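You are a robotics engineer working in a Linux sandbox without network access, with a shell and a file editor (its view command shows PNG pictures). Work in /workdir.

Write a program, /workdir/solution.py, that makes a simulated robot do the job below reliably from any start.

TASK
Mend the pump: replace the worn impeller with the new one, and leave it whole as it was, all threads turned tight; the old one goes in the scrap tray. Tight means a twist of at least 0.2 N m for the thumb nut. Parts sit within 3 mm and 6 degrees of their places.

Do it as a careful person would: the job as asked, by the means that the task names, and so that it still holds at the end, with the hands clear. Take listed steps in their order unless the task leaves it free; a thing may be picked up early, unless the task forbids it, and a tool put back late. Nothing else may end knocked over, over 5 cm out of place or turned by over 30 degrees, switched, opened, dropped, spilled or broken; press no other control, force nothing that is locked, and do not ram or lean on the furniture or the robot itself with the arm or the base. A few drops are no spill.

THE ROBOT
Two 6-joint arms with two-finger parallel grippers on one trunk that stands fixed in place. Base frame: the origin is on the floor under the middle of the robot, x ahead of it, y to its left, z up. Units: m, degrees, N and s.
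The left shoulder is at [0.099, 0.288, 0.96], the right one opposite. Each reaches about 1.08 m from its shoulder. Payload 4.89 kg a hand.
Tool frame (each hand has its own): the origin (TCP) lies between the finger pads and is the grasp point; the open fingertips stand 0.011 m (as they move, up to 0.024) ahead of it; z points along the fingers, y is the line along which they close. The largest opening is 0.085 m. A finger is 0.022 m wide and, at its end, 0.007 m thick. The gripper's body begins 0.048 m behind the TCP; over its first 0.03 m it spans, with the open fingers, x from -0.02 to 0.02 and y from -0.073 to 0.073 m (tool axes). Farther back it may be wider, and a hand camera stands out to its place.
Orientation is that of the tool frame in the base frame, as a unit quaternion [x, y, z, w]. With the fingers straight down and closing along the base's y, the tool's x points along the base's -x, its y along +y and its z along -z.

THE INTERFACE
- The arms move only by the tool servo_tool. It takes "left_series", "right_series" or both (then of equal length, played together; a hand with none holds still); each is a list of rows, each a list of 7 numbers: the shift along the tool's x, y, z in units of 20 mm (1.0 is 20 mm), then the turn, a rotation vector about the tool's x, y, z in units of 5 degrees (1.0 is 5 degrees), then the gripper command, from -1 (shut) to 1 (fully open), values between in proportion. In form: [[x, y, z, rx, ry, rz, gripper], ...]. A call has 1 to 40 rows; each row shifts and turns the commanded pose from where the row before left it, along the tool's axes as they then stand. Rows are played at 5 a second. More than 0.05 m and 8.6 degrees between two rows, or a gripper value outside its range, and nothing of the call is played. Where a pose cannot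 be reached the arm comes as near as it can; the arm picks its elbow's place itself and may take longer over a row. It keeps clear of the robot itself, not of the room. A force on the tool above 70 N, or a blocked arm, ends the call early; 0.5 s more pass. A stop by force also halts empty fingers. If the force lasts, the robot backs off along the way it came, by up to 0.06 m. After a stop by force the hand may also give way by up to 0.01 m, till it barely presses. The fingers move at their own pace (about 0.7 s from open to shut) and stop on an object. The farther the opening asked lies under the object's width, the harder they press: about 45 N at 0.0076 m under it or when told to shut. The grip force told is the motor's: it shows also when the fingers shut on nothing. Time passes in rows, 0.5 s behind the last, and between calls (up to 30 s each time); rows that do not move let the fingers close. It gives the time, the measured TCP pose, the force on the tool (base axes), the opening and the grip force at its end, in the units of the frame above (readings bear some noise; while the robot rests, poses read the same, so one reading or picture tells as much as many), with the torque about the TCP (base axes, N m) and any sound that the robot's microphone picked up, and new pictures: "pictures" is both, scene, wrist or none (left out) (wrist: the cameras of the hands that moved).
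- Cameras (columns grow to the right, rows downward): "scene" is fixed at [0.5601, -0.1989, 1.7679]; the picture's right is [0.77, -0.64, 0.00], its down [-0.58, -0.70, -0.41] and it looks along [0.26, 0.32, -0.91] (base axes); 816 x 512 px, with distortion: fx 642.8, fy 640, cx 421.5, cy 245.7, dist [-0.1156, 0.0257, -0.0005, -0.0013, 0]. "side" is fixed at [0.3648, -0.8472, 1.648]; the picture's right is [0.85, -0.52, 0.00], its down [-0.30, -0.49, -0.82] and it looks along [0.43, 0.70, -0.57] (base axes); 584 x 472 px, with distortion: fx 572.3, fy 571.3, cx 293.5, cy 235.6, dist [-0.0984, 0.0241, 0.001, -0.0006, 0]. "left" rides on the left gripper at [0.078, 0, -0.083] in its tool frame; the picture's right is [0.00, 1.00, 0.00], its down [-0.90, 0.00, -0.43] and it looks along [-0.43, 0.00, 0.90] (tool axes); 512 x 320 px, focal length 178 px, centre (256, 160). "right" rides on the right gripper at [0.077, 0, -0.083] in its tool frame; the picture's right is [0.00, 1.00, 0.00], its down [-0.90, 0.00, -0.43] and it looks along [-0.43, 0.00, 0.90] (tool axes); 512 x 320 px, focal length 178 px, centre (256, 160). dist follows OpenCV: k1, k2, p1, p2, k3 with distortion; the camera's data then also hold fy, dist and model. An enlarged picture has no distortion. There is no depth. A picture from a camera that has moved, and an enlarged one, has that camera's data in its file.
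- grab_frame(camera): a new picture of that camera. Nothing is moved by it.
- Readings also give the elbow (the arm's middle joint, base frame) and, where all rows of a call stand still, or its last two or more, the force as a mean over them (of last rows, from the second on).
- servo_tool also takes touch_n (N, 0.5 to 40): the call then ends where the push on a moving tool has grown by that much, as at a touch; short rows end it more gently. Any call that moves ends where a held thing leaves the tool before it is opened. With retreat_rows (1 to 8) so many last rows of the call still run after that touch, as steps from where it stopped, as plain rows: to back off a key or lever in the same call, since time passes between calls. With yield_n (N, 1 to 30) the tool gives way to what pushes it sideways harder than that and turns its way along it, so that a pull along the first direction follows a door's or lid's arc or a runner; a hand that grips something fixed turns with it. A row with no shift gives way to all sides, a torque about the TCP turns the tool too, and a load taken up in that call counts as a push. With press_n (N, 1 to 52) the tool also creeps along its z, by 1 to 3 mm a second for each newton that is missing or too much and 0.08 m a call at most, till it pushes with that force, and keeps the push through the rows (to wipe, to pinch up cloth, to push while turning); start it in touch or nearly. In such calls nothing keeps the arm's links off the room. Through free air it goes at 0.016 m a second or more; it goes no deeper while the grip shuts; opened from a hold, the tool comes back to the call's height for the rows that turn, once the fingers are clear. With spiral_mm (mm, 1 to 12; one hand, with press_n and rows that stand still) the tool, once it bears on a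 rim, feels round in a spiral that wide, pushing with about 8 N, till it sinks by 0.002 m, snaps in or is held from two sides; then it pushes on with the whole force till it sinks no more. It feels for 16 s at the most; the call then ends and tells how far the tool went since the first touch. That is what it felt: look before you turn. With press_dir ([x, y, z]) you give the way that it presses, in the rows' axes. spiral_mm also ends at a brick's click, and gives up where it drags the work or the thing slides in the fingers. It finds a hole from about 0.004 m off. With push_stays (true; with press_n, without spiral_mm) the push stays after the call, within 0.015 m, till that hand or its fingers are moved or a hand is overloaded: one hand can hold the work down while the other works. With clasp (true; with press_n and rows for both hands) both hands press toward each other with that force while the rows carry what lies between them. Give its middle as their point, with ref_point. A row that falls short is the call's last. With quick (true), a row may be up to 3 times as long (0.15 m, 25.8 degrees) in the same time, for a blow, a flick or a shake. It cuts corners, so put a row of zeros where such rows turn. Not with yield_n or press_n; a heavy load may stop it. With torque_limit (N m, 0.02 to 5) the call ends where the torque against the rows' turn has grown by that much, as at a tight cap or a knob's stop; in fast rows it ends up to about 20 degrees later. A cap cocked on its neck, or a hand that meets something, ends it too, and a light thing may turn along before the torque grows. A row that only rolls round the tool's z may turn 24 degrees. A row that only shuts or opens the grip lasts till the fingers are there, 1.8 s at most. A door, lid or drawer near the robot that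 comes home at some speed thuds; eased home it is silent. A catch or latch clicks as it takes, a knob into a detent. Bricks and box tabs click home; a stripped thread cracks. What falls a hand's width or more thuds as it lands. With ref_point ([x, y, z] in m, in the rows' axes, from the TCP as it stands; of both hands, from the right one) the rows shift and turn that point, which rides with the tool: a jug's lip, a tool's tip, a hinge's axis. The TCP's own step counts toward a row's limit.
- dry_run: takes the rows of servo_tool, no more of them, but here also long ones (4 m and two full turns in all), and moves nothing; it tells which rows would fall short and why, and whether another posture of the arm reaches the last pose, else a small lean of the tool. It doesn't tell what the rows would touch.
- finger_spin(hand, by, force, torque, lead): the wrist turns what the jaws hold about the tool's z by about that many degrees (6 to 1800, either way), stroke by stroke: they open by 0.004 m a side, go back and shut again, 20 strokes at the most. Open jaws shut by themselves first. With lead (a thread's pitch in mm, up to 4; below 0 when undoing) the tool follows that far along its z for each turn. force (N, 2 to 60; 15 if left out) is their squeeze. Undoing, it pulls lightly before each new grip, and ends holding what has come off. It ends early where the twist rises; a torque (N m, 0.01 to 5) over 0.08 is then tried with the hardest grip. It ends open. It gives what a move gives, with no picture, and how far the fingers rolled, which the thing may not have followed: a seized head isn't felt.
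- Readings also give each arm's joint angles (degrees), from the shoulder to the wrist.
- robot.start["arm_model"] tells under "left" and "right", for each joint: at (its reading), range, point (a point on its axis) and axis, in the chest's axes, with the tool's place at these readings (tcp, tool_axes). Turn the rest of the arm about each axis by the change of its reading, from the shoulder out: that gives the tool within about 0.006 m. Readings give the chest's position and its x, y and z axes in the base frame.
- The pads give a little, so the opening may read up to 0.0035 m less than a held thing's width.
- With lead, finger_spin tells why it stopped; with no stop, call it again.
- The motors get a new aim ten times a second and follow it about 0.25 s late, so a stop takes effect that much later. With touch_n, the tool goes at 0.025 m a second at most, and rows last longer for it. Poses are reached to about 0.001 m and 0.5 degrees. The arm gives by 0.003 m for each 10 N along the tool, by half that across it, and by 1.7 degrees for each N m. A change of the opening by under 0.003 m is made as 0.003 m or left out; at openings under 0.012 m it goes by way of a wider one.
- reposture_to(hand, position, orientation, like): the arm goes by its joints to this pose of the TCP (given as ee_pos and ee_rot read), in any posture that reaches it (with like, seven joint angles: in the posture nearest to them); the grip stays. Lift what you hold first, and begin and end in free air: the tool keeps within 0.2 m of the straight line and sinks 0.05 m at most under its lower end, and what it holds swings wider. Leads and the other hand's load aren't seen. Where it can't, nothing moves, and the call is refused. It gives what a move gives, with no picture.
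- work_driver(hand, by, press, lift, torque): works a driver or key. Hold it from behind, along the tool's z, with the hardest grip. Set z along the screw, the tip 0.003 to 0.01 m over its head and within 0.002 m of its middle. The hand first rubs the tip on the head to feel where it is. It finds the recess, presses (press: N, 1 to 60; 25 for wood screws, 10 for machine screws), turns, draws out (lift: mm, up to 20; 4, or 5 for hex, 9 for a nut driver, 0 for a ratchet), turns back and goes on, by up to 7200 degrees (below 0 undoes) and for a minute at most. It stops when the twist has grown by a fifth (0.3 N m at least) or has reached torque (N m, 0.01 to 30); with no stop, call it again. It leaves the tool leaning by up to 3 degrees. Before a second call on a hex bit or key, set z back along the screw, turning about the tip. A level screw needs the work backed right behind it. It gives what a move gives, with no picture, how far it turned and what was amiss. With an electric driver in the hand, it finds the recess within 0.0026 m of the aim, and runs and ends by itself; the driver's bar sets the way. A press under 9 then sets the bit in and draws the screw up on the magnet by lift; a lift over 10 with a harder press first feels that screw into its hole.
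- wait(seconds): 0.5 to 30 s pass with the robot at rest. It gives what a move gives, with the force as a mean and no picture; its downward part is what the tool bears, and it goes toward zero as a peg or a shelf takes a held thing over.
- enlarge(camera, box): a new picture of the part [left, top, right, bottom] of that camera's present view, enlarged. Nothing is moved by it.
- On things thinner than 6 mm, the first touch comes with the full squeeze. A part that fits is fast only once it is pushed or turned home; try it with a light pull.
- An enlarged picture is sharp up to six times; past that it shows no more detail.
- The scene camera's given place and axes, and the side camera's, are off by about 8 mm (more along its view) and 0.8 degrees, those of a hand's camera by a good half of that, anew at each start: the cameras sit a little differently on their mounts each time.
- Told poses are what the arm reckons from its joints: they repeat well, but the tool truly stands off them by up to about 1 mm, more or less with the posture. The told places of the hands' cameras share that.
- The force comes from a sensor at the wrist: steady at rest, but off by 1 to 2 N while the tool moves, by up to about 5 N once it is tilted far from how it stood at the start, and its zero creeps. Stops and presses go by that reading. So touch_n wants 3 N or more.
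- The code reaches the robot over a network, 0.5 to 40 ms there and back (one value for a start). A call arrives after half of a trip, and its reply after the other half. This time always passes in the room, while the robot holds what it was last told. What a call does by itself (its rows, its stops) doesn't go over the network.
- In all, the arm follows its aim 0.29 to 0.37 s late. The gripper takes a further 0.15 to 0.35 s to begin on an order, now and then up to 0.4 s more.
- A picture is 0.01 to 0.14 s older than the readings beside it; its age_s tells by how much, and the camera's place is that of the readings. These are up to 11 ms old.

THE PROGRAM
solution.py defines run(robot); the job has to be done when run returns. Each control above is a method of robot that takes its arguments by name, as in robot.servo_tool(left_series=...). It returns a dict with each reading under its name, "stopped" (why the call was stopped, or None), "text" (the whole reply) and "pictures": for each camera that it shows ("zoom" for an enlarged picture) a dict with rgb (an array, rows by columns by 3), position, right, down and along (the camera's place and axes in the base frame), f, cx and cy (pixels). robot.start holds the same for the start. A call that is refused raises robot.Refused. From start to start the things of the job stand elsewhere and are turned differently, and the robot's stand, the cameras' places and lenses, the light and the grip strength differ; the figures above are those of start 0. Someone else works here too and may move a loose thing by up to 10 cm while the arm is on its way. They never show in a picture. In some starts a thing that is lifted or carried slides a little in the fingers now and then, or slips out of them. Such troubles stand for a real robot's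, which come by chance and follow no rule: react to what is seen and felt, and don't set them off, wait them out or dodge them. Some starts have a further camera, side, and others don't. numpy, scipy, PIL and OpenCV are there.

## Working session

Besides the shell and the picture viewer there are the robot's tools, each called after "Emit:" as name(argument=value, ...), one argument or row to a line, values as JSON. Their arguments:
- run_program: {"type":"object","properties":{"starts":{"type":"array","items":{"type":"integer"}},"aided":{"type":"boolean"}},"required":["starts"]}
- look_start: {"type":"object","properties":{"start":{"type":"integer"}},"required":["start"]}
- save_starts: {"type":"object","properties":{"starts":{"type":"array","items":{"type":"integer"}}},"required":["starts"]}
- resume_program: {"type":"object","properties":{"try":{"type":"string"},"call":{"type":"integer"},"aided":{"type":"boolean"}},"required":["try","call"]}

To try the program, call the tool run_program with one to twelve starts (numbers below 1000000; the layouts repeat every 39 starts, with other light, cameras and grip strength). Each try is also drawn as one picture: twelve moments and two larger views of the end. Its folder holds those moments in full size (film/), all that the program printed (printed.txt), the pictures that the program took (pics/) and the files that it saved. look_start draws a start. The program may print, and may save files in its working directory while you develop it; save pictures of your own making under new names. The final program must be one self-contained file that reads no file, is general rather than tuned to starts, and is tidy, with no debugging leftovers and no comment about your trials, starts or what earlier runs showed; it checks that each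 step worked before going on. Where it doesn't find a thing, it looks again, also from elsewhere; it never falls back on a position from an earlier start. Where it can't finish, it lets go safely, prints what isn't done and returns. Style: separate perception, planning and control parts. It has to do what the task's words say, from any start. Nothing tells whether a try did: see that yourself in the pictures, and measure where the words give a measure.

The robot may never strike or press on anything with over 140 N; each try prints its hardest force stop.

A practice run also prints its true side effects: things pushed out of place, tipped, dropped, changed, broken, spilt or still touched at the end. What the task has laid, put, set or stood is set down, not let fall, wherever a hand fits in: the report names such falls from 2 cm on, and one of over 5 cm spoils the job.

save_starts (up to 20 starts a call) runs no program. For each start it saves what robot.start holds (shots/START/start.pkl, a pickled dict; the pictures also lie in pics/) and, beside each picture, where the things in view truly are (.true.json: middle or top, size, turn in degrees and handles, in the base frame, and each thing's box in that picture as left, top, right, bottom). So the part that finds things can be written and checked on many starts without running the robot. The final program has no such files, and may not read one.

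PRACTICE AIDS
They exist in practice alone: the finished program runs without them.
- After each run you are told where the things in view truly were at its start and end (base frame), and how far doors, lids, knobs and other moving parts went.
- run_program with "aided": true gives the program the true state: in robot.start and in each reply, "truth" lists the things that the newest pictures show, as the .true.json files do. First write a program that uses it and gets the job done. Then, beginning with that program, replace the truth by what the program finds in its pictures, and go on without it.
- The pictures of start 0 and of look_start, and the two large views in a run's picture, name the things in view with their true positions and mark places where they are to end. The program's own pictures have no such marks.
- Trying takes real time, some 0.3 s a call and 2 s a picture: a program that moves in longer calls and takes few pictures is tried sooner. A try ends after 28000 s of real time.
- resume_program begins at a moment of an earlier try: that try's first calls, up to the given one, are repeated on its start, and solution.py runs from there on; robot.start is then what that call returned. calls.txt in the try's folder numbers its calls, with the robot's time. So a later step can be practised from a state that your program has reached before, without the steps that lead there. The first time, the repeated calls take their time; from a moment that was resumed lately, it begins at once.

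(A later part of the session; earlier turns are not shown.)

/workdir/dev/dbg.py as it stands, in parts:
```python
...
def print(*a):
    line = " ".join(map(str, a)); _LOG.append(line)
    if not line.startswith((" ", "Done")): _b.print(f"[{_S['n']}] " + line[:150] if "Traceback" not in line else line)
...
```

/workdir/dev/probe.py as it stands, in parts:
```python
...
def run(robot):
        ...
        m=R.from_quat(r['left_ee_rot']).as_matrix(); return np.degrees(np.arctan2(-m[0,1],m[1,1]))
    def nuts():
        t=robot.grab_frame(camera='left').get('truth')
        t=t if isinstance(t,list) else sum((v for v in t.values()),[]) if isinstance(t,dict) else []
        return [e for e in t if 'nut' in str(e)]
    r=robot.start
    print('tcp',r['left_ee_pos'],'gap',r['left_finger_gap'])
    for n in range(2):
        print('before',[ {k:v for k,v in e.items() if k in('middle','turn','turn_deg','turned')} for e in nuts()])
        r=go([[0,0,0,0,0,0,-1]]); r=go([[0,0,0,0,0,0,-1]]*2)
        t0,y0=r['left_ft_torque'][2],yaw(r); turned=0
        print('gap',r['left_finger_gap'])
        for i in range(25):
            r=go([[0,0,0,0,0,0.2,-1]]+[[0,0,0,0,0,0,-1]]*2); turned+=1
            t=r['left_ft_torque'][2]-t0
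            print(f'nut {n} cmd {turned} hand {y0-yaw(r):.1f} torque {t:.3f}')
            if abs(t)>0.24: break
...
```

Emit:
resume_program(
  try="023_start28",
  call=482,
  aided=true,
)

```text
start 28: the program ran to its end; ended at 972 s after 66 calls; force stops 0; side effects: none; picture: runs/024_start28/film.png
truly, at the start (base frame, m): new impeller middle [0.811, -0.249, 0.739], turned -3.0 degrees; pump cover middle [0.829, 0.11, 0.821], turned -90.0 degrees; thumb nut middle [0.835, 0.17, 0.809], turned -90.0 degrees; thumb nut middle [0.835, 0.05, 0.809], turned -90.0 degrees; scrap tray top [0.729, -0.057, 0.729], turned -16.0 degrees; scrap tray middle [0.729, -0.057, 0.737], turned -16.0 degrees
truly, at the end (base frame, m): new impeller middle [0.835, 0.11, 0.791], turned 90.0 degrees; pump cover middle [0.829, 0.109, 0.821], turned -90.0 degrees; thumb nut middle [0.835, 0.17, 0.81], turned -8.0 degrees; thumb nut middle [0.835, 0.05, 0.809], turned -74.0 degrees; worn impeller middle [0.729, -0.056, 0.743], turned -127.0 degrees; scrap tray top [0.729, -0.057, 0.729], turned -16.0 degrees; scrap tray middle [0.729, -0.057, 0.737], turned -16.0 degrees; leaflet middle [1.169, -0.073, 0.858], turned -87.0 degrees
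tcp [0.8349, 0.0505, 0.8862] gap 0.0352
before [{}, {}]
gap 0.0
nut 0 cmd 1 hand 1.1 torque 0.000
nut 0 cmd 2 hand 1.9 torque -0.010
nut 0 cmd 3 hand 3.0 torque -0.030
nut 0 cmd 4 hand 3.9 torque -0.030
nut 0 cmd 5 hand 5.1 torque -0.010
nut 0 cmd 6 hand 6.0 torque 0.000
nut 0 cmd 7 hand 6.8 torque -0.020
nut 0 cmd 8 hand 7.8 torque -0.010
nut 0 cmd 9 hand 8.8 torque -0.020
nut 0 cmd 10 hand 9.8 torque -0.020
nut 0 cmd 11 hand 10.8 torque -0.010
nut 0 cmd 12 hand 11.8 torque -0.020
nut 0 cmd 13 hand 12.8 torque -0.020
nut 0 cmd 14 hand 13.8 torque -0.010
nut 0 cmd 15 hand 14.8 torque -0.020
nut 0 cmd 16 hand 15.8 torque -0.010
nut 0 cmd 17 hand 16.9 torque -0.010
nut 0 cmd 18 hand 17.8 torque 0.000
nut 0 cmd 19 hand 18.8 torque 0.000
nut 0 cmd 20 hand 19.9 torque -0.010
nut 0 cmd 21 hand 20.9 torque 0.010
nut 0 cmd 22 hand 21.9 torque 0.000
nut 0 cmd 23 hand 22.8 torque -0.010
nut 0 cmd 24 hand 23.9 torque 0.000
nut 0 cmd 25 hand 24.9 torque -0.010
after [{}, {}]
stopped None [0.8355, 0.1711, 0.8867]
before [{}, {}]
gap 0.0
nut 1 cmd 1 hand 1.1 torque 0.000
nut 1 cmd 2 hand 2.0 torque 0.010
nut 1 cmd 3 hand 3.2 torque 0.010
nut 1 cmd 4 hand 4.1 torque 0.010
nut 1 cmd 5 hand 5.1 torque 0.000
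nut 1 cmd 6 hand 6.1 torque 0.010
nut 1 cmd 7 hand 7.1 torque 0.000
nut 1 cmd 8 hand 8.1 torque 0.020
nut 1 cmd 9 hand 9.1 torque -0.010
nut 1 cmd 10 hand 10.1 torque 0.000
nut 1 cmd 11 hand 11.1 torque 0.000
nut 1 cmd 12 hand 12.1 torque 0.010
nut 1 cmd 13 hand 13.1 torque 0.000
nut 1 cmd 14 hand 14.1 torque 0.000
nut 1 cmd 15 hand 15.2 torque -0.010
nut 1 cmd 16 hand 16.2 torque -0.010
nut 1 cmd 17 hand 17.3 torque 0.000
nut 1 cmd 18 hand 18.1 torque 0.000
nut 1 cmd 19 hand 19.1 torque 0.000
nut 1 cmd 20 hand 20.0 torque 0.010
nut 1 cmd 21 hand 21.0 torque 0.000
nut 1 cmd 22 hand 22.2 torque 0.000
nut 1 cmd 23 hand 23.1 torque -0.010
nut 1 cmd 24 hand 24.2 torque 0.020
nut 1 cmd 25 hand 25.1 torque 0.000
after [{}, {}]
```

```bash
cd /workdir && sed -i "s/{k:v for k,v in e.items() if k in('middle','turn','turn_deg','turned')}/str(e)[:150]/" dev/probe.py && cp dev/probe.py solution.py
```

```text
(no output)
```

Emit:
resume_program(
  try="023_start28",
  call=480,
  aided=true,
)

```text
start 28: the program ran to its end; ended at 919 s after 26 calls; force stops 0; side effects: none; picture: runs/025_start28/film.png
truly, at the start (base frame, m): new impeller middle [0.811, -0.249, 0.739], turned -3.0 degrees; pump cover middle [0.829, 0.11, 0.821], turned -90.0 degrees; thumb nut middle [0.835, 0.17, 0.809], turned -90.0 degrees; thumb nut middle [0.835, 0.05, 0.809], turned -90.0 degrees; scrap tray top [0.729, -0.057, 0.729], turned -16.0 degrees; scrap tray middle [0.729, -0.057, 0.737], turned -16.0 degrees
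truly, at the end (base frame, m): new impeller middle [0.835, 0.11, 0.791], turned 90.0 degrees; pump cover middle [0.829, 0.109, 0.821], turned -90.0 degrees; thumb nut middle [0.835, 0.17, 0.81], turned -15.0 degrees; thumb nut middle [0.835, 0.05, 0.809], turned -74.0 degrees; worn impeller middle [0.729, -0.056, 0.743], turned -127.0 degrees; scrap tray top [0.729, -0.057, 0.729], turned -16.0 degrees; scrap tray middle [0.729, -0.057, 0.737], turned -16.0 degrees; leaflet middle [1.169, -0.073, 0.858], turned -87.0 degrees
tcp [0.835, 0.0506, 0.8288] gap 0.0352
before ["{'name': 'thumb nut', 'centre': [0.835, 0.17, 0.81], 'size': [0.026, 0.026, 0.017], 'yaw': -8.0, 'tilt': 0, 'foot_top_z': [0.801, 0.818]}", "{'name': 'thumb nut', 'centre': [0.835, 0.05, 0.809], 'size': [0.026, 0.026, 0.017], 'yaw': -74.0, 'tilt': 0, 'foot_top_z': [0.801, 0.818]}"]
gap 0.0264
nut 0 cmd 1 hand 0.4 torque 0.290
after ["{'name': 'thumb nut', 'centre': [0.835, 0.17, 0.81], 'size': [0.026, 0.026, 0.017], 'yaw': -8.0, 'tilt': 0, 'foot_top_z': [0.801, 0.818]}", "{'name': 'thumb nut', 'centre': [0.835, 0.05, 0.809], 'size': [0.026, 0.026, 0.017], 'yaw': -74.0, 'tilt': 0, 'foot_top_z': [0.801, 0.818]}"]
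stopped None [0.8352, 0.1708, 0.8288]
before ["{'name': 'thumb nut', 'centre': [0.835, 0.17, 0.81], 'size': [0.026, 0.026, 0.017], 'yaw': -8.0, 'tilt': 0, 'foot_top_z': [0.801, 0.818]}", "{'name': 'thumb nut', 'centre': [0.835, 0.05, 0.809], 'size': [0.026, 0.026, 0.017], 'yaw': -74.0, 'tilt': 0, 'foot_top_z': [0.801, 0.818]}"]
gap 0.0268
nut 1 cmd 1 hand 0.6 torque 0.140
nut 1 cmd 2 hand 1.5 torque 0.190
nut 1 cmd 3 hand 2.6 torque 0.150
nut 1 cmd 4 hand 3.4 torque 0.200
nut 1 cmd 5 hand 4.5 torque 0.170
nut 1 cmd 6 hand 5.6 torque 0.200
nut 1 cmd 7 hand 6.4 torque 0.220
nut 1 cmd 8 hand 7.7 torque 0.230
nut 1 cmd 9 hand 8.6 torque 0.250
after ["{'name': 'thumb nut', 'centre': [0.835, 0.17, 0.81], 'size': [0.026, 0.026, 0.017], 'yaw': -15.0, 'tilt': 0, 'foot_top_z': [0.801, 0.818]}", "{'name': 'thumb nut', 'centre': [0.835, 0.05, 0.809], 'size': [0.026, 0.026, 0.017], 'yaw': -74.0, 'tilt': 0, 'foot_top_z': [0.801, 0.818]}"]
```

Emit:
resume_program(
  try="023_start24",
  call=395,
  aided=true,
)

```text
start 24: the program ran to its end; ended at 776 s after 27 calls; force stops 0; side effects: none; picture: runs/026_start24/film.png
truly, at the start (base frame, m): new impeller middle [0.728, 0.077, 0.739], turned 85.0 degrees; pump cover middle [0.879, 0.16, 0.821], turned -90.0 degrees; thumb nut middle [0.885, 0.22, 0.809], turned -90.0 degrees; thumb nut middle [0.885, 0.1, 0.809], turned -90.0 degrees; scrap tray top [0.905, -0.28, 0.729], turned -90.0 degrees; scrap tray middle [0.905, -0.28, 0.737], turned -90.0 degrees
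truly, at the end (base frame, m): new impeller middle [0.885, 0.16, 0.791], turned 90.0 degrees; pump cover middle [0.879, 0.159, 0.821], turned -90.0 degrees; thumb nut middle [0.885, 0.22, 0.81], turned 3.0 degrees; thumb nut middle [0.885, 0.1, 0.809], turned 154.0 degrees; worn impeller middle [0.903, -0.28, 0.743], turned -180.0 degrees; scrap tray top [0.905, -0.28, 0.729], turned -90.0 degrees; leaflet middle [1.182, -0.052, 0.858], turned -85.0 degrees
tcp [0.8855, 0.1004, 0.8306] gap 0.0352
before ["{'name': 'thumb nut', 'centre': [0.885, 0.22, 0.81], 'size': [0.026, 0.026, 0.017], 'yaw': -5.0, 'tilt': 0, 'foot_top_z': [0.801, 0.818]}", "{'name': 'thumb nut', 'centre': [0.885, 0.1, 0.809], 'size': [0.026, 0.026, 0.017], 'yaw': 154.0, 'tilt': 0, 'foot_top_z': [0.801, 0.818]}"]
gap 0.026
nut 0 cmd 1 hand 0.6 torque 0.310
after ["{'name': 'thumb nut', 'centre': [0.885, 0.22, 0.81], 'size': [0.026, 0.026, 0.017], 'yaw': -5.0, 'tilt': 0, 'foot_top_z': [0.801, 0.818]}", "{'name': 'thumb nut', 'centre': [0.885, 0.1, 0.809], 'size': [0.026, 0.026, 0.017], 'yaw': 154.0, 'tilt': 0, 'foot_top_z': [0.801, 0.818]}"]
stopped None [0.8857, 0.2206, 0.8309]
before ["{'name': 'thumb nut', 'centre': [0.885, 0.22, 0.81], 'size': [0.026, 0.026, 0.017], 'yaw': -5.0, 'tilt': 0, 'foot_top_z': [0.801, 0.818]}", "{'name': 'thumb nut', 'centre': [0.885, 0.1, 0.809], 'size': [0.026, 0.026, 0.017], 'yaw': 154.0, 'tilt': 0, 'foot_top_z': [0.801, 0.818]}"]
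gap 0.0268
nut 1 cmd 1 hand 0.7 torque 0.170
nut 1 cmd 2 hand 1.7 torque 0.200
nut 1 cmd 3 hand 3.0 torque 0.180
nut 1 cmd 4 hand 3.7 torque 0.140
nut 1 cmd 5 hand 4.7 torque 0.130
nut 1 cmd 6 hand 6.0 torque 0.110
nut 1 cmd 7 hand 6.8 torque 0.120
nut 1 cmd 8 hand 7.9 torque 0.170
nut 1 cmd 9 hand 8.9 torque 0.180
nut 1 cmd 10 hand 9.7 torque 0.240
after ["{'name': 'thumb nut', 'centre': [0.885, 0.22, 0.81], 'size': [0.026, 0.026, 0.017], 'yaw': 3.0, 'tilt': 0, 'foot_top_z': [0.801, 0.818]}", "{'name': 'thumb nut', 'centre': [0.885, 0.1, 0.809], 'size': [0.026, 0.026, 0.017], 'yaw': 154.0, 'tilt': 0, 'foot_top_z': [0.801, 0.818]}"]
```

```bash
cd /workdir && cat > dev/probe.py <<'E'
import numpy as np
from scipy.spatial.transform import Rotation as R
OPEN = 0.0354/0.0425-1
STILL=[0,0,0,0,0,0,-1]
def run(robot):
    def go(rows, **k): return robot.servo_tool(left_series=rows, **k)
    def yaw(r):
        m=R.from_quat(r['left_ee_rot']).as_matrix(); return np.degrees(np.arctan2(-m[0,1],m[1,1]))
    def nuts():
        t=robot.grab_frame(camera='left').get('truth')
        return sorted((e['centre'][1],e['yaw']) for e in t if 'nut' in e['name'])
    r=robot.start
    p0=np.array(r['left_ee_pos'])
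    for n,dy in enumerate((0.12,0.0)):
        if n or dy:
            r=go([[0,0,-1,0,0,0,OPEN]]*4)
            m=R.from_quat(r['left_ee_rot']).as_matrix()
            d=m.T@(p0+[0,dy,0.08]-np.array(r['left_ee_pos']))/0.02/6
            r=go([[*map(float,d),0,0,0,OPEN]]*6)
            m=R.from_quat(r['left_ee_rot']).as_matrix()
            d=m.T@(p0+[0,dy,0]-np.array(r['left_ee_pos']))/0.02/16
            r=go([[*map(float,d),0,0,0,OPEN]]*16,touch_n=5)
        r=robot.wait(seconds=1); t0=r['left_ft_torque'][2]; f0=np.array(r['left_wrist_force'])
        print('tcp',r['left_ee_pos'],'open torque',t0,nuts())
        go([STILL]); r=go([STILL]*3); y0=yaw(r)
        print('shut: gap',r['left_finger_gap'],'torque',round(r['left_ft_torque'][2]-t0,3),'force',np.round(r['left_wrist_force']-f0,1),nuts())
        for i in range(16):
            r=go([[0,0,0,0,0,0.2,-1]]+[STILL]*2)
            t=r['left_ft_torque'][2]-t0
            print(f'dy {dy} cmd {i+1} hand {y0-yaw(r):.1f} torque {t:.2f} gap {r["left_finger_gap"]}',np.round(r['left_wrist_force']-f0,1),nuts())
            if abs(t)>0.45: break
        r=go([[0,0,0,0,0,0,OPEN]])
        print('after',nuts())
    go([[0,0,-1,0,0,0,OPEN]]*4)
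E
cp dev/probe.py solution.py
```

```text
(no output)
```

Emit:
resume_program(
  try="023_start28",
  call=480,
  aided=true,
)

```text
start 28: the program ran to its end; ended at 955 s after 85 calls; force stops 0; side effects: none; picture: runs/027_start28/film.png
truly, at the start (base frame, m): new impeller middle [0.811, -0.249, 0.739], turned -3.0 degrees; pump cover middle [0.829, 0.11, 0.821], turned -90.0 degrees; thumb nut middle [0.835, 0.17, 0.809], turned -90.0 degrees; thumb nut middle [0.835, 0.05, 0.809], turned -90.0 degrees; scrap tray top [0.729, -0.057, 0.729], turned -16.0 degrees; scrap tray middle [0.729, -0.057, 0.737], turned -16.0 degrees
truly, at the end (base frame, m): pump cover middle [0.829, 0.109, 0.821], turned -90.0 degrees; thumb nut middle [0.835, 0.05, 0.809], turned -75.0 degrees; worn impeller middle [0.729, -0.056, 0.743], turned -127.0 degrees; scrap tray top [0.729, -0.057, 0.729], turned -16.0 degrees; scrap tray middle [0.729, -0.057, 0.737], turned -16.0 degrees; leaflet middle [1.169, -0.073, 0.858], turned -87.0 degrees
(0.17, -12.0)]
dy 0.12 cmd 6 hand 5.8 torque 0.26 gap 0.0268 [0.1 0.2 0.1] [(0.05, -74.0), (0.17, -13.0)]
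dy 0.12 cmd 7 hand 6.5 torque 0.27 gap 0.0268 [-1.   0.3  1. ] [(0.05, -74.0), (0.17, -14.0)]
dy 0.12 cmd 8 hand 7.7 torque 0.26 gap 0.0268 [0.4 0.  0.1] [(0.05, -74.0), (0.17, -15.0)]
dy 0.12 cmd 9 hand 8.4 torque 0.29 gap 0.0268 [-0.9  0.2  0.8] [(0.05, -74.0), (0.17, -15.0)]
dy 0.12 cmd 10 hand 9.5 torque 0.25 gap 0.0268 [ 1.5 -0.2  0.2] [(0.05, -74.0), (0.17, -16.0)]
dy 0.12 cmd 11 hand 10.5 torque 0.29 gap 0.0268 [0.7 0.  0.4] [(0.05, -74.0), (0.17, -17.0)]
dy 0.12 cmd 12 hand 11.6 torque 0.29 gap 0.0268 [-0.1  0.2  0.7] [(0.05, -74.0), (0.17, -18.0)]
dy 0.12 cmd 13 hand 12.4 torque 0.31 gap 0.0268 [ 1.6 -0.1  0.2] [(0.05, -74.0), (0.17, -19.0)]
dy 0.12 cmd 14 hand 13.6 torque 0.27 gap 0.0268 [ 1.1 -0.2  0.2] [(0.05, -74.0), (0.17, -19.0)]
dy 0.12 cmd 15 hand 14.6 torque 0.28 gap 0.0268 [ 1.2 -0.2  0.5] [(0.05, -74.0), (0.17, -20.0)]
dy 0.12 cmd 16 hand 15.7 torque 0.30 gap 0.0268 [-2.   0.4  1.2] [(0.05, -74.0), (0.17, -20.0)]
after [(0.05, -74.0), (0.17, -20.0)]
tcp [0.8356, 0.0502, 0.8301] open torque 0.0 [(0.05, -74.0)]
shut: gap 0.0268 torque -0.03 force [-2.2  1.3 -0.4] [(0.05, -74.0)]
dy 0.0 cmd 1 hand 0.2 torque 0.09 gap 0.0268 [ 1.  -0.3  0.2] [(0.05, -74.0)]
dy 0.0 cmd 2 hand 1.6 torque 0.08 gap 0.0268 [ 0.4 -0.3 -0.2] [(0.05, -74.0)]
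dy 0.0 cmd 3 hand 2.5 torque 0.16 gap 0.0268 [-1.   0.4  1.1] [(0.05, -74.0)]
dy 0.0 cmd 4 hand 3.3 torque 0.02 gap 0.0268 [-0.1 -0.2  0. ] [(0.05, -74.0)]
dy 0.0 cmd 5 hand 4.5 torque 0.12 gap 0.0268 [-1.4  0.3  0.9] [(0.05, -74.0)]
dy 0.0 cmd 6 hand 5.4 torque 0.07 gap 0.0264 [-1.6  0.1  1. ] [(0.05, -74.0)]
dy 0.0 cmd 7 hand 6.5 torque -0.02 gap 0.0264 [ 0.9 -0.9 -0.3] [(0.05, -74.0)]
dy 0.0 cmd 8 hand 7.6 torque 0.06 gap 0.0264 [-1.1  0.3  0.7] [(0.05, -74.0)]
dy 0.0 cmd 9 hand 8.5 torque 0.11 gap 0.0264 [ 1.6 -0.9  0. ] [(0.05, -74.0)]
dy 0.0 cmd 10 hand 9.2 torque 0.12 gap 0.026 [ 0.7 -0.4  0. ] [(0.05, -74.0)]
dy 0.0 cmd 11 hand 10.6 torque 0.26 gap 0.026 [-0.9  0.4  1.2] [(0.05, -74.0)]
dy 0.0 cmd 12 hand 11.1 torque 0.31 gap 0.026 [-1.2  0.2  1.3] [(0.05, -74.0)]
dy 0.0 cmd 13 hand 12.1 torque 0.32 gap 0.026 [-1.1  0.   0.6] [(0.05, -74.0)]
dy 0.0 cmd 14 hand 13.1 torque 0.32 gap 0.0264 [ 1.  -0.6 -0.3] [(0.05, -74.0)]
dy 0.0 cmd 15 hand 14.1 torque 0.39 gap 0.0264 [ 1.1 -1.2  0.1] [(0.05, -74.0)]
dy 0.0 cmd 16 hand 14.9 torque 0.50 gap 0.0264 [-1.   0.1  1. ] [(0.05, -75.0)]
after [(0.05, -75.0)]
```

Emit:
resume_program(
  try="023_start24",
  call=395,
  aided=true,
)

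```text
start 24: the program ran to its end; ended at 810 s after 85 calls; force stops 0; side effects: none; picture: runs/028_start24/film.png
truly, at the start (base frame, m): new impeller middle [0.728, 0.077, 0.739], turned 85.0 degrees; pump cover middle [0.879, 0.16, 0.821], turned -90.0 degrees; thumb nut middle [0.885, 0.22, 0.809], turned -90.0 degrees; thumb nut middle [0.885, 0.1, 0.809], turned -90.0 degrees; scrap tray top [0.905, -0.28, 0.729], turned -90.0 degrees; scrap tray middle [0.905, -0.28, 0.737], turned -90.0 degrees
truly, at the end (base frame, m): pump cover middle [0.879, 0.159, 0.821], turned -90.0 degrees; thumb nut middle [0.885, 0.22, 0.81], turned -11.0 degrees; thumb nut middle [0.885, 0.1, 0.809], turned 154.0 degrees; worn impeller middle [0.903, -0.28, 0.743], turned -180.0 degrees; scrap tray top [0.905, -0.28, 0.729], turned -90.0 degrees; leaflet middle [1.182, -0.052, 0.858], turned -85.0 degrees; scrap tray middle [0.905, -0.28, 0.737], turned -90.0 degrees
que 0.15 gap 0.0264 [ 0.5  0.2 -0.1] [(0.1, 154.0), (0.22, -6.0)]
dy 0.12 cmd 9 hand 8.8 torque 0.16 gap 0.0264 [ 0.7 -0.2 -0.2] [(0.1, 154.0), (0.22, -6.0)]
dy 0.12 cmd 10 hand 9.6 torque 0.21 gap 0.026 [ 0.3 -0.2 -0.4] [(0.1, 154.0), (0.22, -7.0)]
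dy 0.12 cmd 11 hand 10.8 torque 0.20 gap 0.026 [ 0.8  0.1 -0.6] [(0.1, 154.0), (0.22, -7.0)]
dy 0.12 cmd 12 hand 11.7 torque 0.24 gap 0.026 [-1.2 -0.2  0.1] [(0.1, 154.0), (0.22, -8.0)]
dy 0.12 cmd 13 hand 12.6 torque 0.29 gap 0.026 [ 1.2 -0.5 -0.5] [(0.1, 154.0), (0.22, -8.0)]
dy 0.12 cmd 14 hand 13.9 torque 0.23 gap 0.026 [-0.3  0.2  0. ] [(0.1, 154.0), (0.22, -9.0)]
dy 0.12 cmd 15 hand 14.4 torque 0.25 gap 0.026 [ 0.8  0.1 -0.3] [(0.1, 154.0), (0.22, -10.0)]
dy 0.12 cmd 16 hand 15.6 torque 0.26 gap 0.026 [-0.8 -0.2  1.6] [(0.1, 154.0), (0.22, -11.0)]
after [(0.1, 154.0), (0.22, -11.0)]
tcp [0.8852, 0.0999, 0.8313] open torque 0.0 [(0.1, 154.0), (0.22, -11.0)]
shut: gap 0.0268 torque 0.01 force [-1.   0.1  1.5] [(0.1, 154.0), (0.22, -11.0)]
dy 0.0 cmd 1 hand 0.5 torque 0.25 gap 0.0268 [-0.8  0.1  1. ] [(0.1, 154.0), (0.22, -11.0)]
dy 0.0 cmd 2 hand 1.7 torque 0.30 gap 0.0268 [-1.2  0.9  1.4] [(0.1, 154.0), (0.22, -11.0)]
dy 0.0 cmd 3 hand 2.4 torque 0.13 gap 0.0268 [0.  0.2 1.4] [(0.1, 154.0), (0.22, -11.0)]
dy 0.0 cmd 4 hand 3.6 torque 0.22 gap 0.0268 [1.6 0.  0.7] [(0.1, 154.0), (0.22, -11.0)]
dy 0.0 cmd 5 hand 4.4 torque 0.16 gap 0.0268 [1.2 0.1 1.2] [(0.1, 154.0), (0.22, -11.0)]
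dy 0.0 cmd 6 hand 5.6 torque 0.18 gap 0.0268 [ 1.7 -0.1  0.9] [(0.1, 154.0), (0.22, -11.0)]
dy 0.0 cmd 7 hand 6.4 torque 0.17 gap 0.0268 [-1.1  1.2  1.7] [(0.1, 154.0), (0.22, -11.0)]
dy 0.0 cmd 8 hand 7.9 torque 0.13 gap 0.0268 [ 2.2 -0.4  0.4] [(0.1, 154.0), (0.22, -11.0)]
dy 0.0 cmd 9 hand 8.8 torque 0.07 gap 0.0264 [1.6 0.7 0.4] [(0.1, 154.0), (0.22, -11.0)]
dy 0.0 cmd 10 hand 9.8 torque 0.05 gap 0.0264 [ 2.4 -0.2  0.4] [(0.1, 154.0), (0.22, -11.0)]
dy 0.0 cmd 11 hand 10.9 torque 0.13 gap 0.0264 [-1.   1.1  2.3] [(0.1, 154.0), (0.22, -11.0)]
dy 0.0 cmd 12 hand 11.7 torque 0.04 gap 0.0264 [0.3 0.4 0.3] [(0.1, 154.0), (0.22, -11.0)]
dy 0.0 cmd 13 hand 12.5 torque 0.09 gap 0.0264 [1.2 0.  0.2] [(0.1, 154.0), (0.22, -11.0)]
dy 0.0 cmd 14 hand 13.6 torque 0.23 gap 0.026 [ 1.4 -0.4  0.2] [(0.1, 154.0), (0.22, -11.0)]
dy 0.0 cmd 15 hand 14.3 torque 0.29 gap 0.026 [-0.6  0.5  1. ] [(0.1, 154.0), (0.22, -11.0)]
dy 0.0 cmd 16 hand 15.3 torque 0.31 gap 0.026 [0.8 0.  0.5] [(0.1, 154.0), (0.22, -11.0)]
after [(0.1, 154.0), (0.22, -11.0)]
```

```bash
cd /workdir && head -22 runs/027_start28/printed.txt; echo; head -20 runs/028_start24/printed.txt; ls runs | tail -40 | tr '\n' ' '; cat dev/lg.sh; sed -n 1,80p dev/dbg.py
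```

```text
tcp [0.8349, 0.1704, 0.8294] open torque 0.0 [(0.05, -74.0), (0.17, -8.0)]
shut: gap 0.0268 torque 0.05 force [1.5 0.1 0.1] [(0.05, -74.0), (0.17, -8.0)]
dy 0.12 cmd 1 hand 0.6 torque 0.20 gap 0.0268 [-1.5  0.3  1. ] [(0.05, -74.0), (0.17, -9.0)]
dy 0.12 cmd 2 hand 1.5 torque 0.24 gap 0.0268 [-0.1  0.1  0. ] [(0.05, -74.0), (0.17, -9.0)]
dy 0.12 cmd 3 hand 2.7 torque 0.24 gap 0.0268 [-1.7  0.2  1. ] [(0.05, -74.0), (0.17, -10.0)]
dy 0.12 cmd 4 hand 3.4 torque 0.26 gap 0.0268 [ 1.7 -0.2  0.1] [(0.05, -74.0), (0.17, -11.0)]
dy 0.12 cmd 5 hand 4.7 torque 0.23 gap 0.0268 [ 1.8 -0.5  0.2] [(0.05, -74.0), (0.17, -12.0)]
dy 0.12 cmd 6 hand 5.8 torque 0.26 gap 0.0268 [0.1 0.2 0.1] [(0.05, -74.0), (0.17, -13.0)]
dy 0.12 cmd 7 hand 6.5 torque 0.27 gap 0.0268 [-1.   0.3  1. ] [(0.05, -74.0), (0.17, -14.0)]
dy 0.12 cmd 8 hand 7.7 torque 0.26 gap 0.0268 [0.4 0.  0.1] [(0.05, -74.0), (0.17, -15.0)]
dy 0.12 cmd 9 hand 8.4 torque 0.29 gap 0.0268 [-0.9  0.2  0.8] [(0.05, -74.0), (0.17, -15.0)]
dy 0.12 cmd 10 hand 9.5 torque 0.25 gap 0.0268 [ 1.5 -0.2  0.2] [(0.05, -74.0), (0.17, -16.0)]
dy 0.12 cmd 11 hand 10.5 torque 0.29 gap 0.0268 [0.7 0.  0.4] [(0.05, -74.0), (0.17, -17.0)]
dy 0.12 cmd 12 hand 11.6 torque 0.29 gap 0.0268 [-0.1  0.2  0.7] [(0.05, -74.0), (0.17, -18.0)]
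dy 0.12 cmd 13 hand 12.4 torque 0.31 gap 0.0268 [ 1.6 -0.1  0.2] [(0.05, -74.0), (0.17, -19.0)]
dy 0.12 cmd 14 hand 13.6 torque 0.27 gap 0.0268 [ 1.1 -0.2  0.2] [(0.05, -74.0), (0.17, -19.0)]
dy 0.12 cmd 15 hand 14.6 torque 0.28 gap 0.0268 [ 1.2 -0.2  0.5] [(0.05, -74.0), (0.17, -20.0)]
dy 0.12 cmd 16 hand 15.7 torque 0.30 gap 0.0268 [-2.   0.4  1.2] [(0.05, -74.0), (0.17, -20.0)]
after [(0.05, -74.0), (0.17, -20.0)]
tcp [0.8356, 0.0502, 0.8301] open torque 0.0 [(0.05, -74.0)]
shut: gap 0.0268 torque -0.03 force [-2.2  1.3 -0.4] [(0.05, -74.0)]
dy 0.0 cmd 1 hand 0.2 torque 0.09 gap 0.0268 [ 1.  -0.3  0.2] [(0.05, -74.0)]

tcp [0.8859, 0.2208, 0.8305] open torque 0.0 [(0.1, 154.0), (0.22, -5.0)]
shut: gap 0.0268 torque -0.02 force [-1.3  0.5  0.7] [(0.1, 154.0), (0.22, -5.0)]
dy 0.12 cmd 1 hand 0.8 torque 0.15 gap 0.0268 [0.3 0.3 0.1] [(0.1, 154.0), (0.22, -5.0)]
dy 0.12 cmd 2 hand 1.6 torque 0.15 gap 0.0268 [-0.9  0.2  0.5] [(0.1, 154.0), (0.22, -5.0)]
dy 0.12 cmd 3 hand 2.7 torque 0.20 gap 0.0268 [-0.6  0.   0.6] [(0.1, 154.0), (0.22, -6.0)]
dy 0.12 cmd 4 hand 3.6 torque 0.16 gap 0.0268 [ 0.8  0.  -0.2] [(0.1, 154.0), (0.22, -6.0)]
dy 0.12 cmd 5 hand 4.7 torque 0.18 gap 0.0264 [-1.3  0.   0.5] [(0.1, 154.0), (0.22, -6.0)]
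dy 0.12 cmd 6 hand 6.0 torque 0.08 gap 0.0264 [-0.6  0.3  0. ] [(0.1, 154.0), (0.22, -6.0)]
dy 0.12 cmd 7 hand 6.7 torque 0.09 gap 0.0264 [-1.4  0.4  0.3] [(0.1, 154.0), (0.22, -6.0)]
dy 0.12 cmd 8 hand 7.8 torque 0.15 gap 0.0264 [ 0.5  0.2 -0.1] [(0.1, 154.0), (0.22, -6.0)]
dy 0.12 cmd 9 hand 8.8 torque 0.16 gap 0.0264 [ 0.7 -0.2 -0.2] [(0.1, 154.0), (0.22, -6.0)]
dy 0.12 cmd 10 hand 9.6 torque 0.21 gap 0.026 [ 0.3 -0.2 -0.4] [(0.1, 154.0), (0.22, -7.0)]
dy 0.12 cmd 11 hand 10.8 torque 0.20 gap 0.026 [ 0.8  0.1 -0.6] [(0.1, 154.0), (0.22, -7.0)]
dy 0.12 cmd 12 hand 11.7 torque 0.24 gap 0.026 [-1.2 -0.2  0.1] [(0.1, 154.0), (0.22, -8.0)]
dy 0.12 cmd 13 hand 12.6 torque 0.29 gap 0.026 [ 1.2 -0.5 -0.5] [(0.1, 154.0), (0.22, -8.0)]
dy 0.12 cmd 14 hand 13.9 torque 0.23 gap 0.026 [-0.3  0.2  0. ] [(0.1, 154.0), (0.22, -9.0)]
dy 0.12 cmd 15 hand 14.4 torque 0.25 gap 0.026 [ 0.8  0.1 -0.3] [(0.1, 154.0), (0.22, -10.0)]
dy 0.12 cmd 16 hand 15.6 torque 0.26 gap 0.026 [-0.8 -0.2  1.6] [(0.1, 154.0), (0.22, -11.0)]
after [(0.1, 154.0), (0.22, -11.0)]
tcp [0.8852, 0.0999, 0.8313] open torque 0.0 [(0.1, 154.0), (0.22, -11.0)]
019_start87 019_start88 019_start90 019_start91 019_start92 020_start42 020_start45 020_start46 020_start47 020_start48 020_start50 021_start48 021_start49 021_start51 021_start52 021_start53 021_start56 022_start48 022_start51 022_start54 022_start55 022_start57 022_start58 023_start20 023_start21 023_start22 023_start23 023_start24 023_start25 023_start26 023_start27 023_start28 023_start29 023_start30 023_start31 024_start28 025_start28 026_start24 027_start28 028_start24 #!/bin/bash
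# lg.sh RUN FROM TO
awk -v a="$2" -v b="$3" '{ if (match($0, /^  #[0-9]+/)) n = substr($0, 4, RLENGTH - 3) + 0; if (n >= a && n <= b) print }' /workdir/runs/$1/log.txt | grep -v "miss " | sed -E 's/[a-z_]+>([a-z_]+>)*([a-z_]+>[a-z_]+>[a-z_]+)/\2/; s/np.float64//g; s/array//g' | cut -c1-${4:-210}


# ---- debug harness (development only)
import pickle as _pickle, time as _time, traceback as _tb, sys as _sys
np.set_printoptions(precision=1, suppress=True, linewidth=220)
import builtins as _b
_LOG = []
def print(*a):
    line = " ".join(map(str, a)); _LOG.append(line)
    if not line.startswith((" ", "Done")): _b.print(f"[{_S['n']}] " + line[:150] if "Traceback" not in line else line)
_S = {"n": 0, "t": 0.0, "truth": {}, "k": 0}
def _show(p): return None if p is None else np.r_[p[:3, 3] * 1000, turn_of(p)]
def _stack():
    return ">".join(f.name for f in _tb.extract_stack()[:-2] if not f.name.startswith(("_", "<")) and f.name not in ("run", "attempt", "call") and "solution" in f.filename)
def _name(shape): return next(k for k, v in globals().items() if v is shape)
def _overlay(view, shape, place, tag):
    k = 1.5 if view.size[0] < 900 else 1
    im = cv2.resize(np.clip(view.image, 0, 255).astype("u1")[:, :, ::-1], None, fx=k, fy=k)
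    if place is not None:
        w = apply(place, shape.points); seen = view.sees(w) & ~hidden_by_solids(shape.solids, shape.points, apply(inv(place), view.frame[:3, 3]))
        for (u, v), s in zip((view.project(w) + .5) * k - .5, seen):
            if abs(u) < 1e4 and abs(v) < 1e4: cv2.circle(im, (int(u * 16), int(v * 16)), 18, (0, 255, 0) if s else (255, 0, 255), -1, cv2.LINE_AA, 4)
    _S["k"] += 1
    cv2.putText(im, f"{_S['n']} {tag}", (3, 20), 0, 0.7, (255, 255, 0), 2)
    cv2.imwrite(f"o{_S['n']:03d}_{_S['k']:03d}_{tag.split()[0]}.jpg", im)
def _keep(view, shape, guess, result, kind, *more):
    v = dict(view.__dict__); v["image"] = cv2.imencode(".png", np.clip(view.image + .5, 0, 255).astype("u1"))[1]
    if v["load"] is not None: v["load"] = (_name(v["load"][0]), v["load"][1])
    _pickle.dump(dict(view=v, shape=_name(shape), guess=guess, result=result, kind=kind, more=more, stack=_stack()), open(f"v{_S['n']:03d}_{_S['k']:03d}_{kind}_{_name(shape)}.pkl", "wb"))
class _Robot:
    def __init__(self, robot): self._r = robot; self.start = robot.start; self.Refused = robot.Refused
    def __getattr__(self, name):
        def call(**kw):
            r = getattr(self._r, name)(**kw); _S["n"] += 1; _S["t"] = r.get("time", _S["t"])
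            if name == "servo_tool":
                s = "left" if "left_series" in kw else "right"
                T = pose(r[s + "_ee_pos"]); T[:3, :3] = Rotation.from_quat(r[s + "_ee_rot"]).as_matrix()
                opt = {k: v for k, v in kw.items() if "series" not in k}
                print(f"  #{_S['n']} t{r['time']:.0f} {s[0]} {len(kw[s + '_series'])}r {opt or ''} p{T[:3, 3] * 1000} yaw{yaw_of(T):.1f} lean{lean_of(T):.1f} j7 {r[s + '_joint angles'][6]:.0f} gap{r[s + '_finger_gap'] * 1000:.1f} F{np.array(r[s + '_wrist_force'])} Tz{r[s + '_ft_torque'][2]:.3f} {_stack()}"
                      + (" STOP " + r['stopped'].replace("stopped in ", "").replace("; the commanded pose is now the measured one", "").replace("the force on the tool changed by as much as was asked", "touch").replace("the torque grew by the amount asked", "torque") if r["stopped"] else "") + "".join(" ** " + l for l in r["text"].splitlines() if l.strip() and "joints allow" not in l and not l.startswith(("left_", "right_", "time", "chest", "truth", "stopped"))and len(l) < 300))
            else:
                print(f"  #{_S['n']} {name} {kw} {_stack()}")
            for th in r.get("truth") or []:
                if "centre" not in th: continue
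                key = (th["name"], tuple(th["centre"]), th.get("tilt"), th.get("yaw"))
                if key not in _S["truth"] and name != "servo_tool":
                    _S["truth"][key] = 1; print("      truth", th["name"], th["centre"], "yaw", th.get("yaw"), "tilt", th.get("tilt"), "foot", th.get("foot_top_z"))
            return r
        return call
_find, _fif, _run, _calibrate, _seated = find, find_in_fingers, run, calibrate, Repair.check_seated
def find(view, shape, guess, reach, *a, **k):
    t = _time.process_time(); p = _find(view, shape, guess, reach, *a, **k)
    share = match(view, shape, p, 2.5).share if p is not None else 0
    print(f"    find {_name(shape)} guess {_show(guess)} -> {_show(p)} share {share:.2f} ({_time.process_time() - t:.1f}s)")
    _overlay(view, shape, p if p is not None else guess, f"{_name(shape)} {share:.2f}"); _keep(view, shape, guess, p, "find", reach, k.get("play"))
    return p
def find_in_fingers(view, shape, hold):
    t = _time.process_time(); p = _fif(view, shape, hold)
    share = match(view, shape, p, 2.5).share if p is not None else 0
    print(f"    held {_name(shape)} at {hold[:3, 3] * 1000} change {None if p is None else np.r_[(p - hold)[:3, 3] * 1000, turn_of(p @ inv(hold))]} share {share:.2f} ({_time.process_time() - t:.1f}s)")
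    _overlay(view, shape, p if p is not None else hold, f"held{_name(shape)} {share:.2f}"); _keep(view, shape, hold, p, "held")
    return p
def calibrate(*a):
    r = _calibrate(*a); print("    calibrate", _show(r[0]), "mount", np.array2string(_show(r[1]), precision=2), "share", round(r[2], 2)); return r
_fit, _tumbled = fit, find_tumbled
def fit(views, shape, guess, play, doubt):
    r = _fit(views, shape, guess, play, doubt)
    who = _sys._getframe(1).f_code.co_name
    if who.startswith(("check", "grasp", "retrieve")):
        print(f"    {who} {_name(shape)} {np.r_[(r.place - guess)[:3, 3] * 1000, turn_of(r.place @ inv(guess))]} share {r.share:.2f}"); _overlay(views[0], shape, r.place, f"{who}{_name(shape)} {r.share:.2f}"); _keep(views[0], shape, guess, r.place, who)
    return r
def find_tumbled(views, shape, positions, allowed):
    t = _time.process_time(); ps = list(_tumbled(views, shape, positions, allowed)); p = ps[0] if ps else None
    if len(ps) > 1: print("    also", [((apply(q, shape.middle) * 1000).round().tolist(), round(lean_of(q))) for q in ps[1:4]])
    shares = [round(float(_fit([v], shape, p, LOOSE / 5, 2 * MM).share), 2) if p is not None else 0 for v in views]
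    print(f"    tumbled {_name(shape)} {len(positions)} places -> {None if p is None else (apply(p, shape.middle) * 1000, 'lean', round(lean_of(p)), p[:3, 2].round(2).tolist())} share {shares} ({_time.process_time() - t:.1f}s)")
    for v, sh in zip(views, shares):
        _overlay(v, shape, p, f"tumbled{_name(shape)} {sh}"); _keep(v, shape, None, p, "tumbled", positions)
    return iter(ps)
_heed = Arm._heed_readings
```

```bash
cd /workdir && cp dev/final_023.py solution.py; for r in 019_start87 019_start88 019_start90; do echo == $r; grep -nE "tighten|truth thumb" runs/$r/log.txt | awk '/tighten_nuts|screw_down/{f=1} f' | grep -E "torque_limit|shut_on>set|truth" | tail -32 | sed -E 's/p\[[^]]*\]//; s/[a-z_]+>([a-z_]+>)*([a-z_]+>[a-z_]+)/\2/' | cut -c1-190; done
```

```text
== 019_start87
610:  #348 t652 l 15r {'torque_limit': 0.15}  yaw-174.3 lean180.0 j7 -168 gap26.8 F[-0.7  0.1  3.9] Tz0.030 run_down>tighten_stroke
615:  #352 t663 l 15r {'torque_limit': 0.15}  yaw-174.3 lean180.0 j7 -168 gap26.8 F[-0.1  0.4  2.6] Tz0.030 run_down>tighten_stroke
620:  #356 t673 l 15r {'torque_limit': 0.15}  yaw-174.0 lean179.8 j7 -168 gap26.4 F[-0.8  0.2  3.5] Tz0.000 run_down>tighten_stroke
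625:  #360 t683 l 15r {'torque_limit': 0.15}  yaw-174.2 lean179.8 j7 -168 gap26.0 F[-0.4  0.2  3.8] Tz0.010 run_down>tighten_stroke
630:  #364 t693 l 15r {'torque_limit': 0.15}  yaw-174.3 lean180.0 j7 -168 gap26.4 F[0.2 0.4 2. ] Tz0.030 run_down>tighten_stroke
635:  #368 t703 l 15r {'torque_limit': 0.15}  yaw-174.3 lean179.8 j7 -168 gap26.8 F[0.6 0.2 2.4] Tz0.010 run_down>tighten_stroke
640:  #372 t713 l 15r {'torque_limit': 0.15}  yaw-131.8 lean179.8 j7 -126 gap26.8 F[0.7 0.8 0.1] Tz-0.140 run_down>tighten_stroke STOP row 14 (left hand): torque
650:      truth thumb nut [0.885, 0.2, 0.809] yaw 149.0 tilt 0 foot [0.801, 0.818]
667:  #386 t737 l 15r {'torque_limit': 0.15}  yaw-148.3 lean179.8 j7 -151 gap26.0 F[0.5 1.1 1.1] Tz-0.090 run_down>tighten_stroke STOP row 15 (left hand): torque
676:      truth thumb nut [0.885, 0.32, 0.81] yaw 93.0 tilt 0 foot [0.801, 0.818]
691:  #399 t756 l 1r   yaw92.3 lean179.8 j7 90 gap26.0 F[-0.1  1.   0.1] Tz0.010 shut_on>set_fingers
692:  #400 t765 l 38r {'torque_limit': 0.32}  yaw-14.7 lean179.8 j7 -17 gap26.0 F[0.1 1.  0.3] Tz-0.210 tighten>tighten STOP row 26 (left hand): torque
696:  #403 t769 l 1r   yaw93.0 lean179.7 j7 91 gap26.8 F[ 1.2  0.7 -0.5] Tz-0.010 shut_on>set_fingers
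697:  #404 t770 l 38r {'torque_limit': 0.32}  yaw88.1 lean179.7 j7 86 gap26.8 F[ 0.3  1.  -0.2] Tz-0.240 tighten>tighten STOP row 3 (left hand): torque
706:      truth thumb nut [0.885, 0.32, 0.81] yaw -20.0 tilt 0 foot [0.801, 0.818]
720:  #417 t788 l 1r   yaw84.5 lean179.8 j7 90 gap26.4 F[-2.1  1.2  1.4] Tz0.080 shut_on>set_fingers
721:  #418 t788 l 38r {'torque_limit': 0.32}  yaw84.0 lean179.8 j7 90 gap26.4 F[0.  1.2 0.3] Tz-0.120 tighten>tighten STOP row 2 (left hand): torque
== 019_start88
642:  #364 t701 l 15r {'torque_limit': 0.15}  yaw176.7 lean179.7 j7 -168 gap26.0 F[ 5.4 -5.3  2.9] Tz0.000 run_down>tighten_stroke
647:  #368 t712 l 15r {'torque_limit': 0.15}  yaw176.3 lean179.7 j7 -168 gap26.4 F[ 1.  -0.7  3.2] Tz0.020 run_down>tighten_stroke
652:  #372 t722 l 15r {'torque_limit': 0.15}  yaw176.3 lean179.6 j7 -168 gap26.8 F[-0.9 -0.8  3.6] Tz0.020 run_down>tighten_stroke
657:  #376 t732 l 15r {'torque_limit': 0.15}  yaw176.1 lean179.9 j7 -168 gap26.8 F[ 0.2 -0.1  4.8] Tz0.000 run_down>tighten_stroke
662:  #380 t743 l 15r {'torque_limit': 0.15}  yaw175.9 lean180.0 j7 -168 gap26.8 F[ 0.7 -0.7  4.7] Tz0.030 run_down>tighten_stroke
667:  #384 t754 l 15r {'torque_limit': 0.15}  yaw176.2 lean179.9 j7 -168 gap26.0 F[ 0.1 -1.3  4.1] Tz0.030 run_down>tighten_stroke
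672:  #388 t764 l 15r {'torque_limit': 0.15}  yaw-127.2 lean179.9 j7 -112 gap26.4 F[ 0.8 -1.   1.4] Tz-0.120 run_down>tighten_stroke STOP row 14 (left hand): torque
683:      truth thumb nut [0.885, 0.05, 0.809] yaw 172.0 tilt 0 foot [0.801, 0.818]
699:  #402 t787 l 15r {'torque_limit': 0.15}  yaw-176.0 lean179.8 j7 -168 gap26.8 F[-0.1 -0.4  4.3] Tz0.150 run_down>tighten_stroke
704:  #406 t796 l 15r {'torque_limit': 0.15}  yaw155.9 lean179.8 j7 164 gap26.8 F[ 0.5 -0.1  1.6] Tz-0.120 run_down>tighten_stroke STOP row 3 (left hand): torque
714:      truth thumb nut [0.885, 0.17, 0.81] yaw 83.0 tilt 0 foot [0.801, 0.818]
715:      truth thumb nut [0.885, 0.05, 0.809] yaw 173.0 tilt 0 foot [0.801, 0.818]
730:  #419 t814 l 1r   yaw82.0 lean179.9 j7 90 gap26.0 F[-1.3 -0.1  0.9] Tz0.020 shut_on>set_fingers
731:  #420 t822 l 38r {'torque_limit': 0.32}  yaw-4.7 lean179.7 j7 3 gap26.0 F[-0.2 -0.9  0.7] Tz-0.220 tighten>tighten STOP row 21 (left hand): torque
735:  #423 t826 l 1r   yaw82.9 lean179.9 j7 91 gap26.4 F[ 1.2 -0.9  0. ] Tz0.000 shut_on>set_fingers
736:  #424 t828 l 38r {'torque_limit': 0.32}  yaw71.6 lean179.9 j7 80 gap26.4 F[ 0.2 -0.8  0.6] Tz-0.140 tighten>tighten STOP row 4 (left hand): torque
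745:      truth thumb nut [0.885, 0.17, 0.81] yaw -15.0 tilt 0 foot [0.801, 0.818]
759:  #437 t845 l 1r   yaw74.7 lean180.0 j7 90 gap26.8 F[-0.5 -0.8  1.1] Tz0.080 shut_on>set_fingers
760:  #438 t846 l 38r {'torque_limit': 0.32}  yaw73.4 lean180.0 j7 89 gap26.8 F[ 0.6 -1.2  0.9] Tz-0.200 tighten>tighten STOP row 2 (left hand): torque
== 019_start90
591:  #336 t620 l 15r {'torque_limit': 0.15}  yaw172.3 lean179.8 j7 -168 gap26.9 F[-1.3 -0.7  3.3] Tz0.060 run_down>tighten_stroke
596:  #340 t630 l 15r {'torque_limit': 0.15}  yaw172.3 lean179.9 j7 -168 gap26.9 F[-0.5  0.1  1.7] Tz0.040 run_down>tighten_stroke
601:  #344 t640 l 15r {'torque_limit': 0.15}  yaw172.0 lean179.9 j7 -168 gap26.0 F[-0.9  0.1  2.3] Tz0.040 run_down>tighten_stroke
606:  #348 t650 l 15r {'torque_limit': 0.15}  yaw172.1 lean179.8 j7 -168 gap26.5 F[-1.2 -0.3  3.6] Tz0.040 run_down>tighten_stroke
611:  #352 t659 l 15r {'torque_limit': 0.15}  yaw172.1 lean179.8 j7 -168 gap26.9 F[-1.2 -1.4  3.6] Tz0.030 run_down>tighten_stroke
616:  #356 t669 l 15r {'torque_limit': 0.15}  yaw172.2 lean179.7 j7 -168 gap26.9 F[-1.8  0.2  2.5] Tz0.040 run_down>tighten_stroke
621:  #360 t679 l 15r {'torque_limit': 0.15}  yaw-138.2 lean179.8 j7 -118 gap26.5 F[-0.5 -0.7 -0.3] Tz-0.030 run_down>tighten_stroke STOP row 14 (left hand): torque
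631:      truth thumb nut [0.835, 0.0, 0.809] yaw 165.0 tilt 0 foot [0.801, 0.818]
648:  #374 t701 l 15r {'torque_limit': 0.15}  yaw-98.8 lean179.9 j7 -87 gap26.5 F[-0.6 -0.6  0.5] Tz-0.040 run_down>tighten_stroke STOP row 13 (left hand): torque
657:      truth thumb nut [0.835, 0.12, 0.81] yaw 169.0 tilt 0 foot [0.802, 0.819]
672:  #387 t717 l 1r   yaw78.3 lean179.9 j7 90 gap26.0 F[-0.4  0.3  0.1] Tz0.010 shut_on>set_fingers
673:  #388 t730 l 38r {'torque_limit': 0.32}  yaw-86.2 lean179.8 j7 -74 gap26.0 F[ 1.9 -0.8 -0.7] Tz-0.090 tighten>tighten STOP row 38 (left hand): torque
677:  #391 t734 l 1r   yaw78.6 lean179.9 j7 90 gap26.9 F[-0.5  0.4 -0.2] Tz0.030 shut_on>set_fingers
678:  #392 t736 l 38r {'torque_limit': 0.32}  yaw58.7 lean179.7 j7 71 gap26.0 F[ 0.1  0.  -0.2] Tz-0.190 tighten>tighten STOP row 5 (left hand): torque
687:      truth thumb nut [0.835, 0.12, 0.81] yaw -1.0 tilt 0 foot [0.801, 0.818]
703:  #406 t754 l 1r   yaw70.4 lean179.7 j7 90 gap26.5 F[-0.4 -0.6 -0.7] Tz0.050 shut_on>set_fingers
704:  #407 t755 l 38r {'torque_limit': 0.32}  yaw69.7 lean179.7 j7 89 gap26.5 F[-0.2 -0.3 -0.8] Tz-0.130 tighten>tighten STOP row 2 (left hand): torque
```

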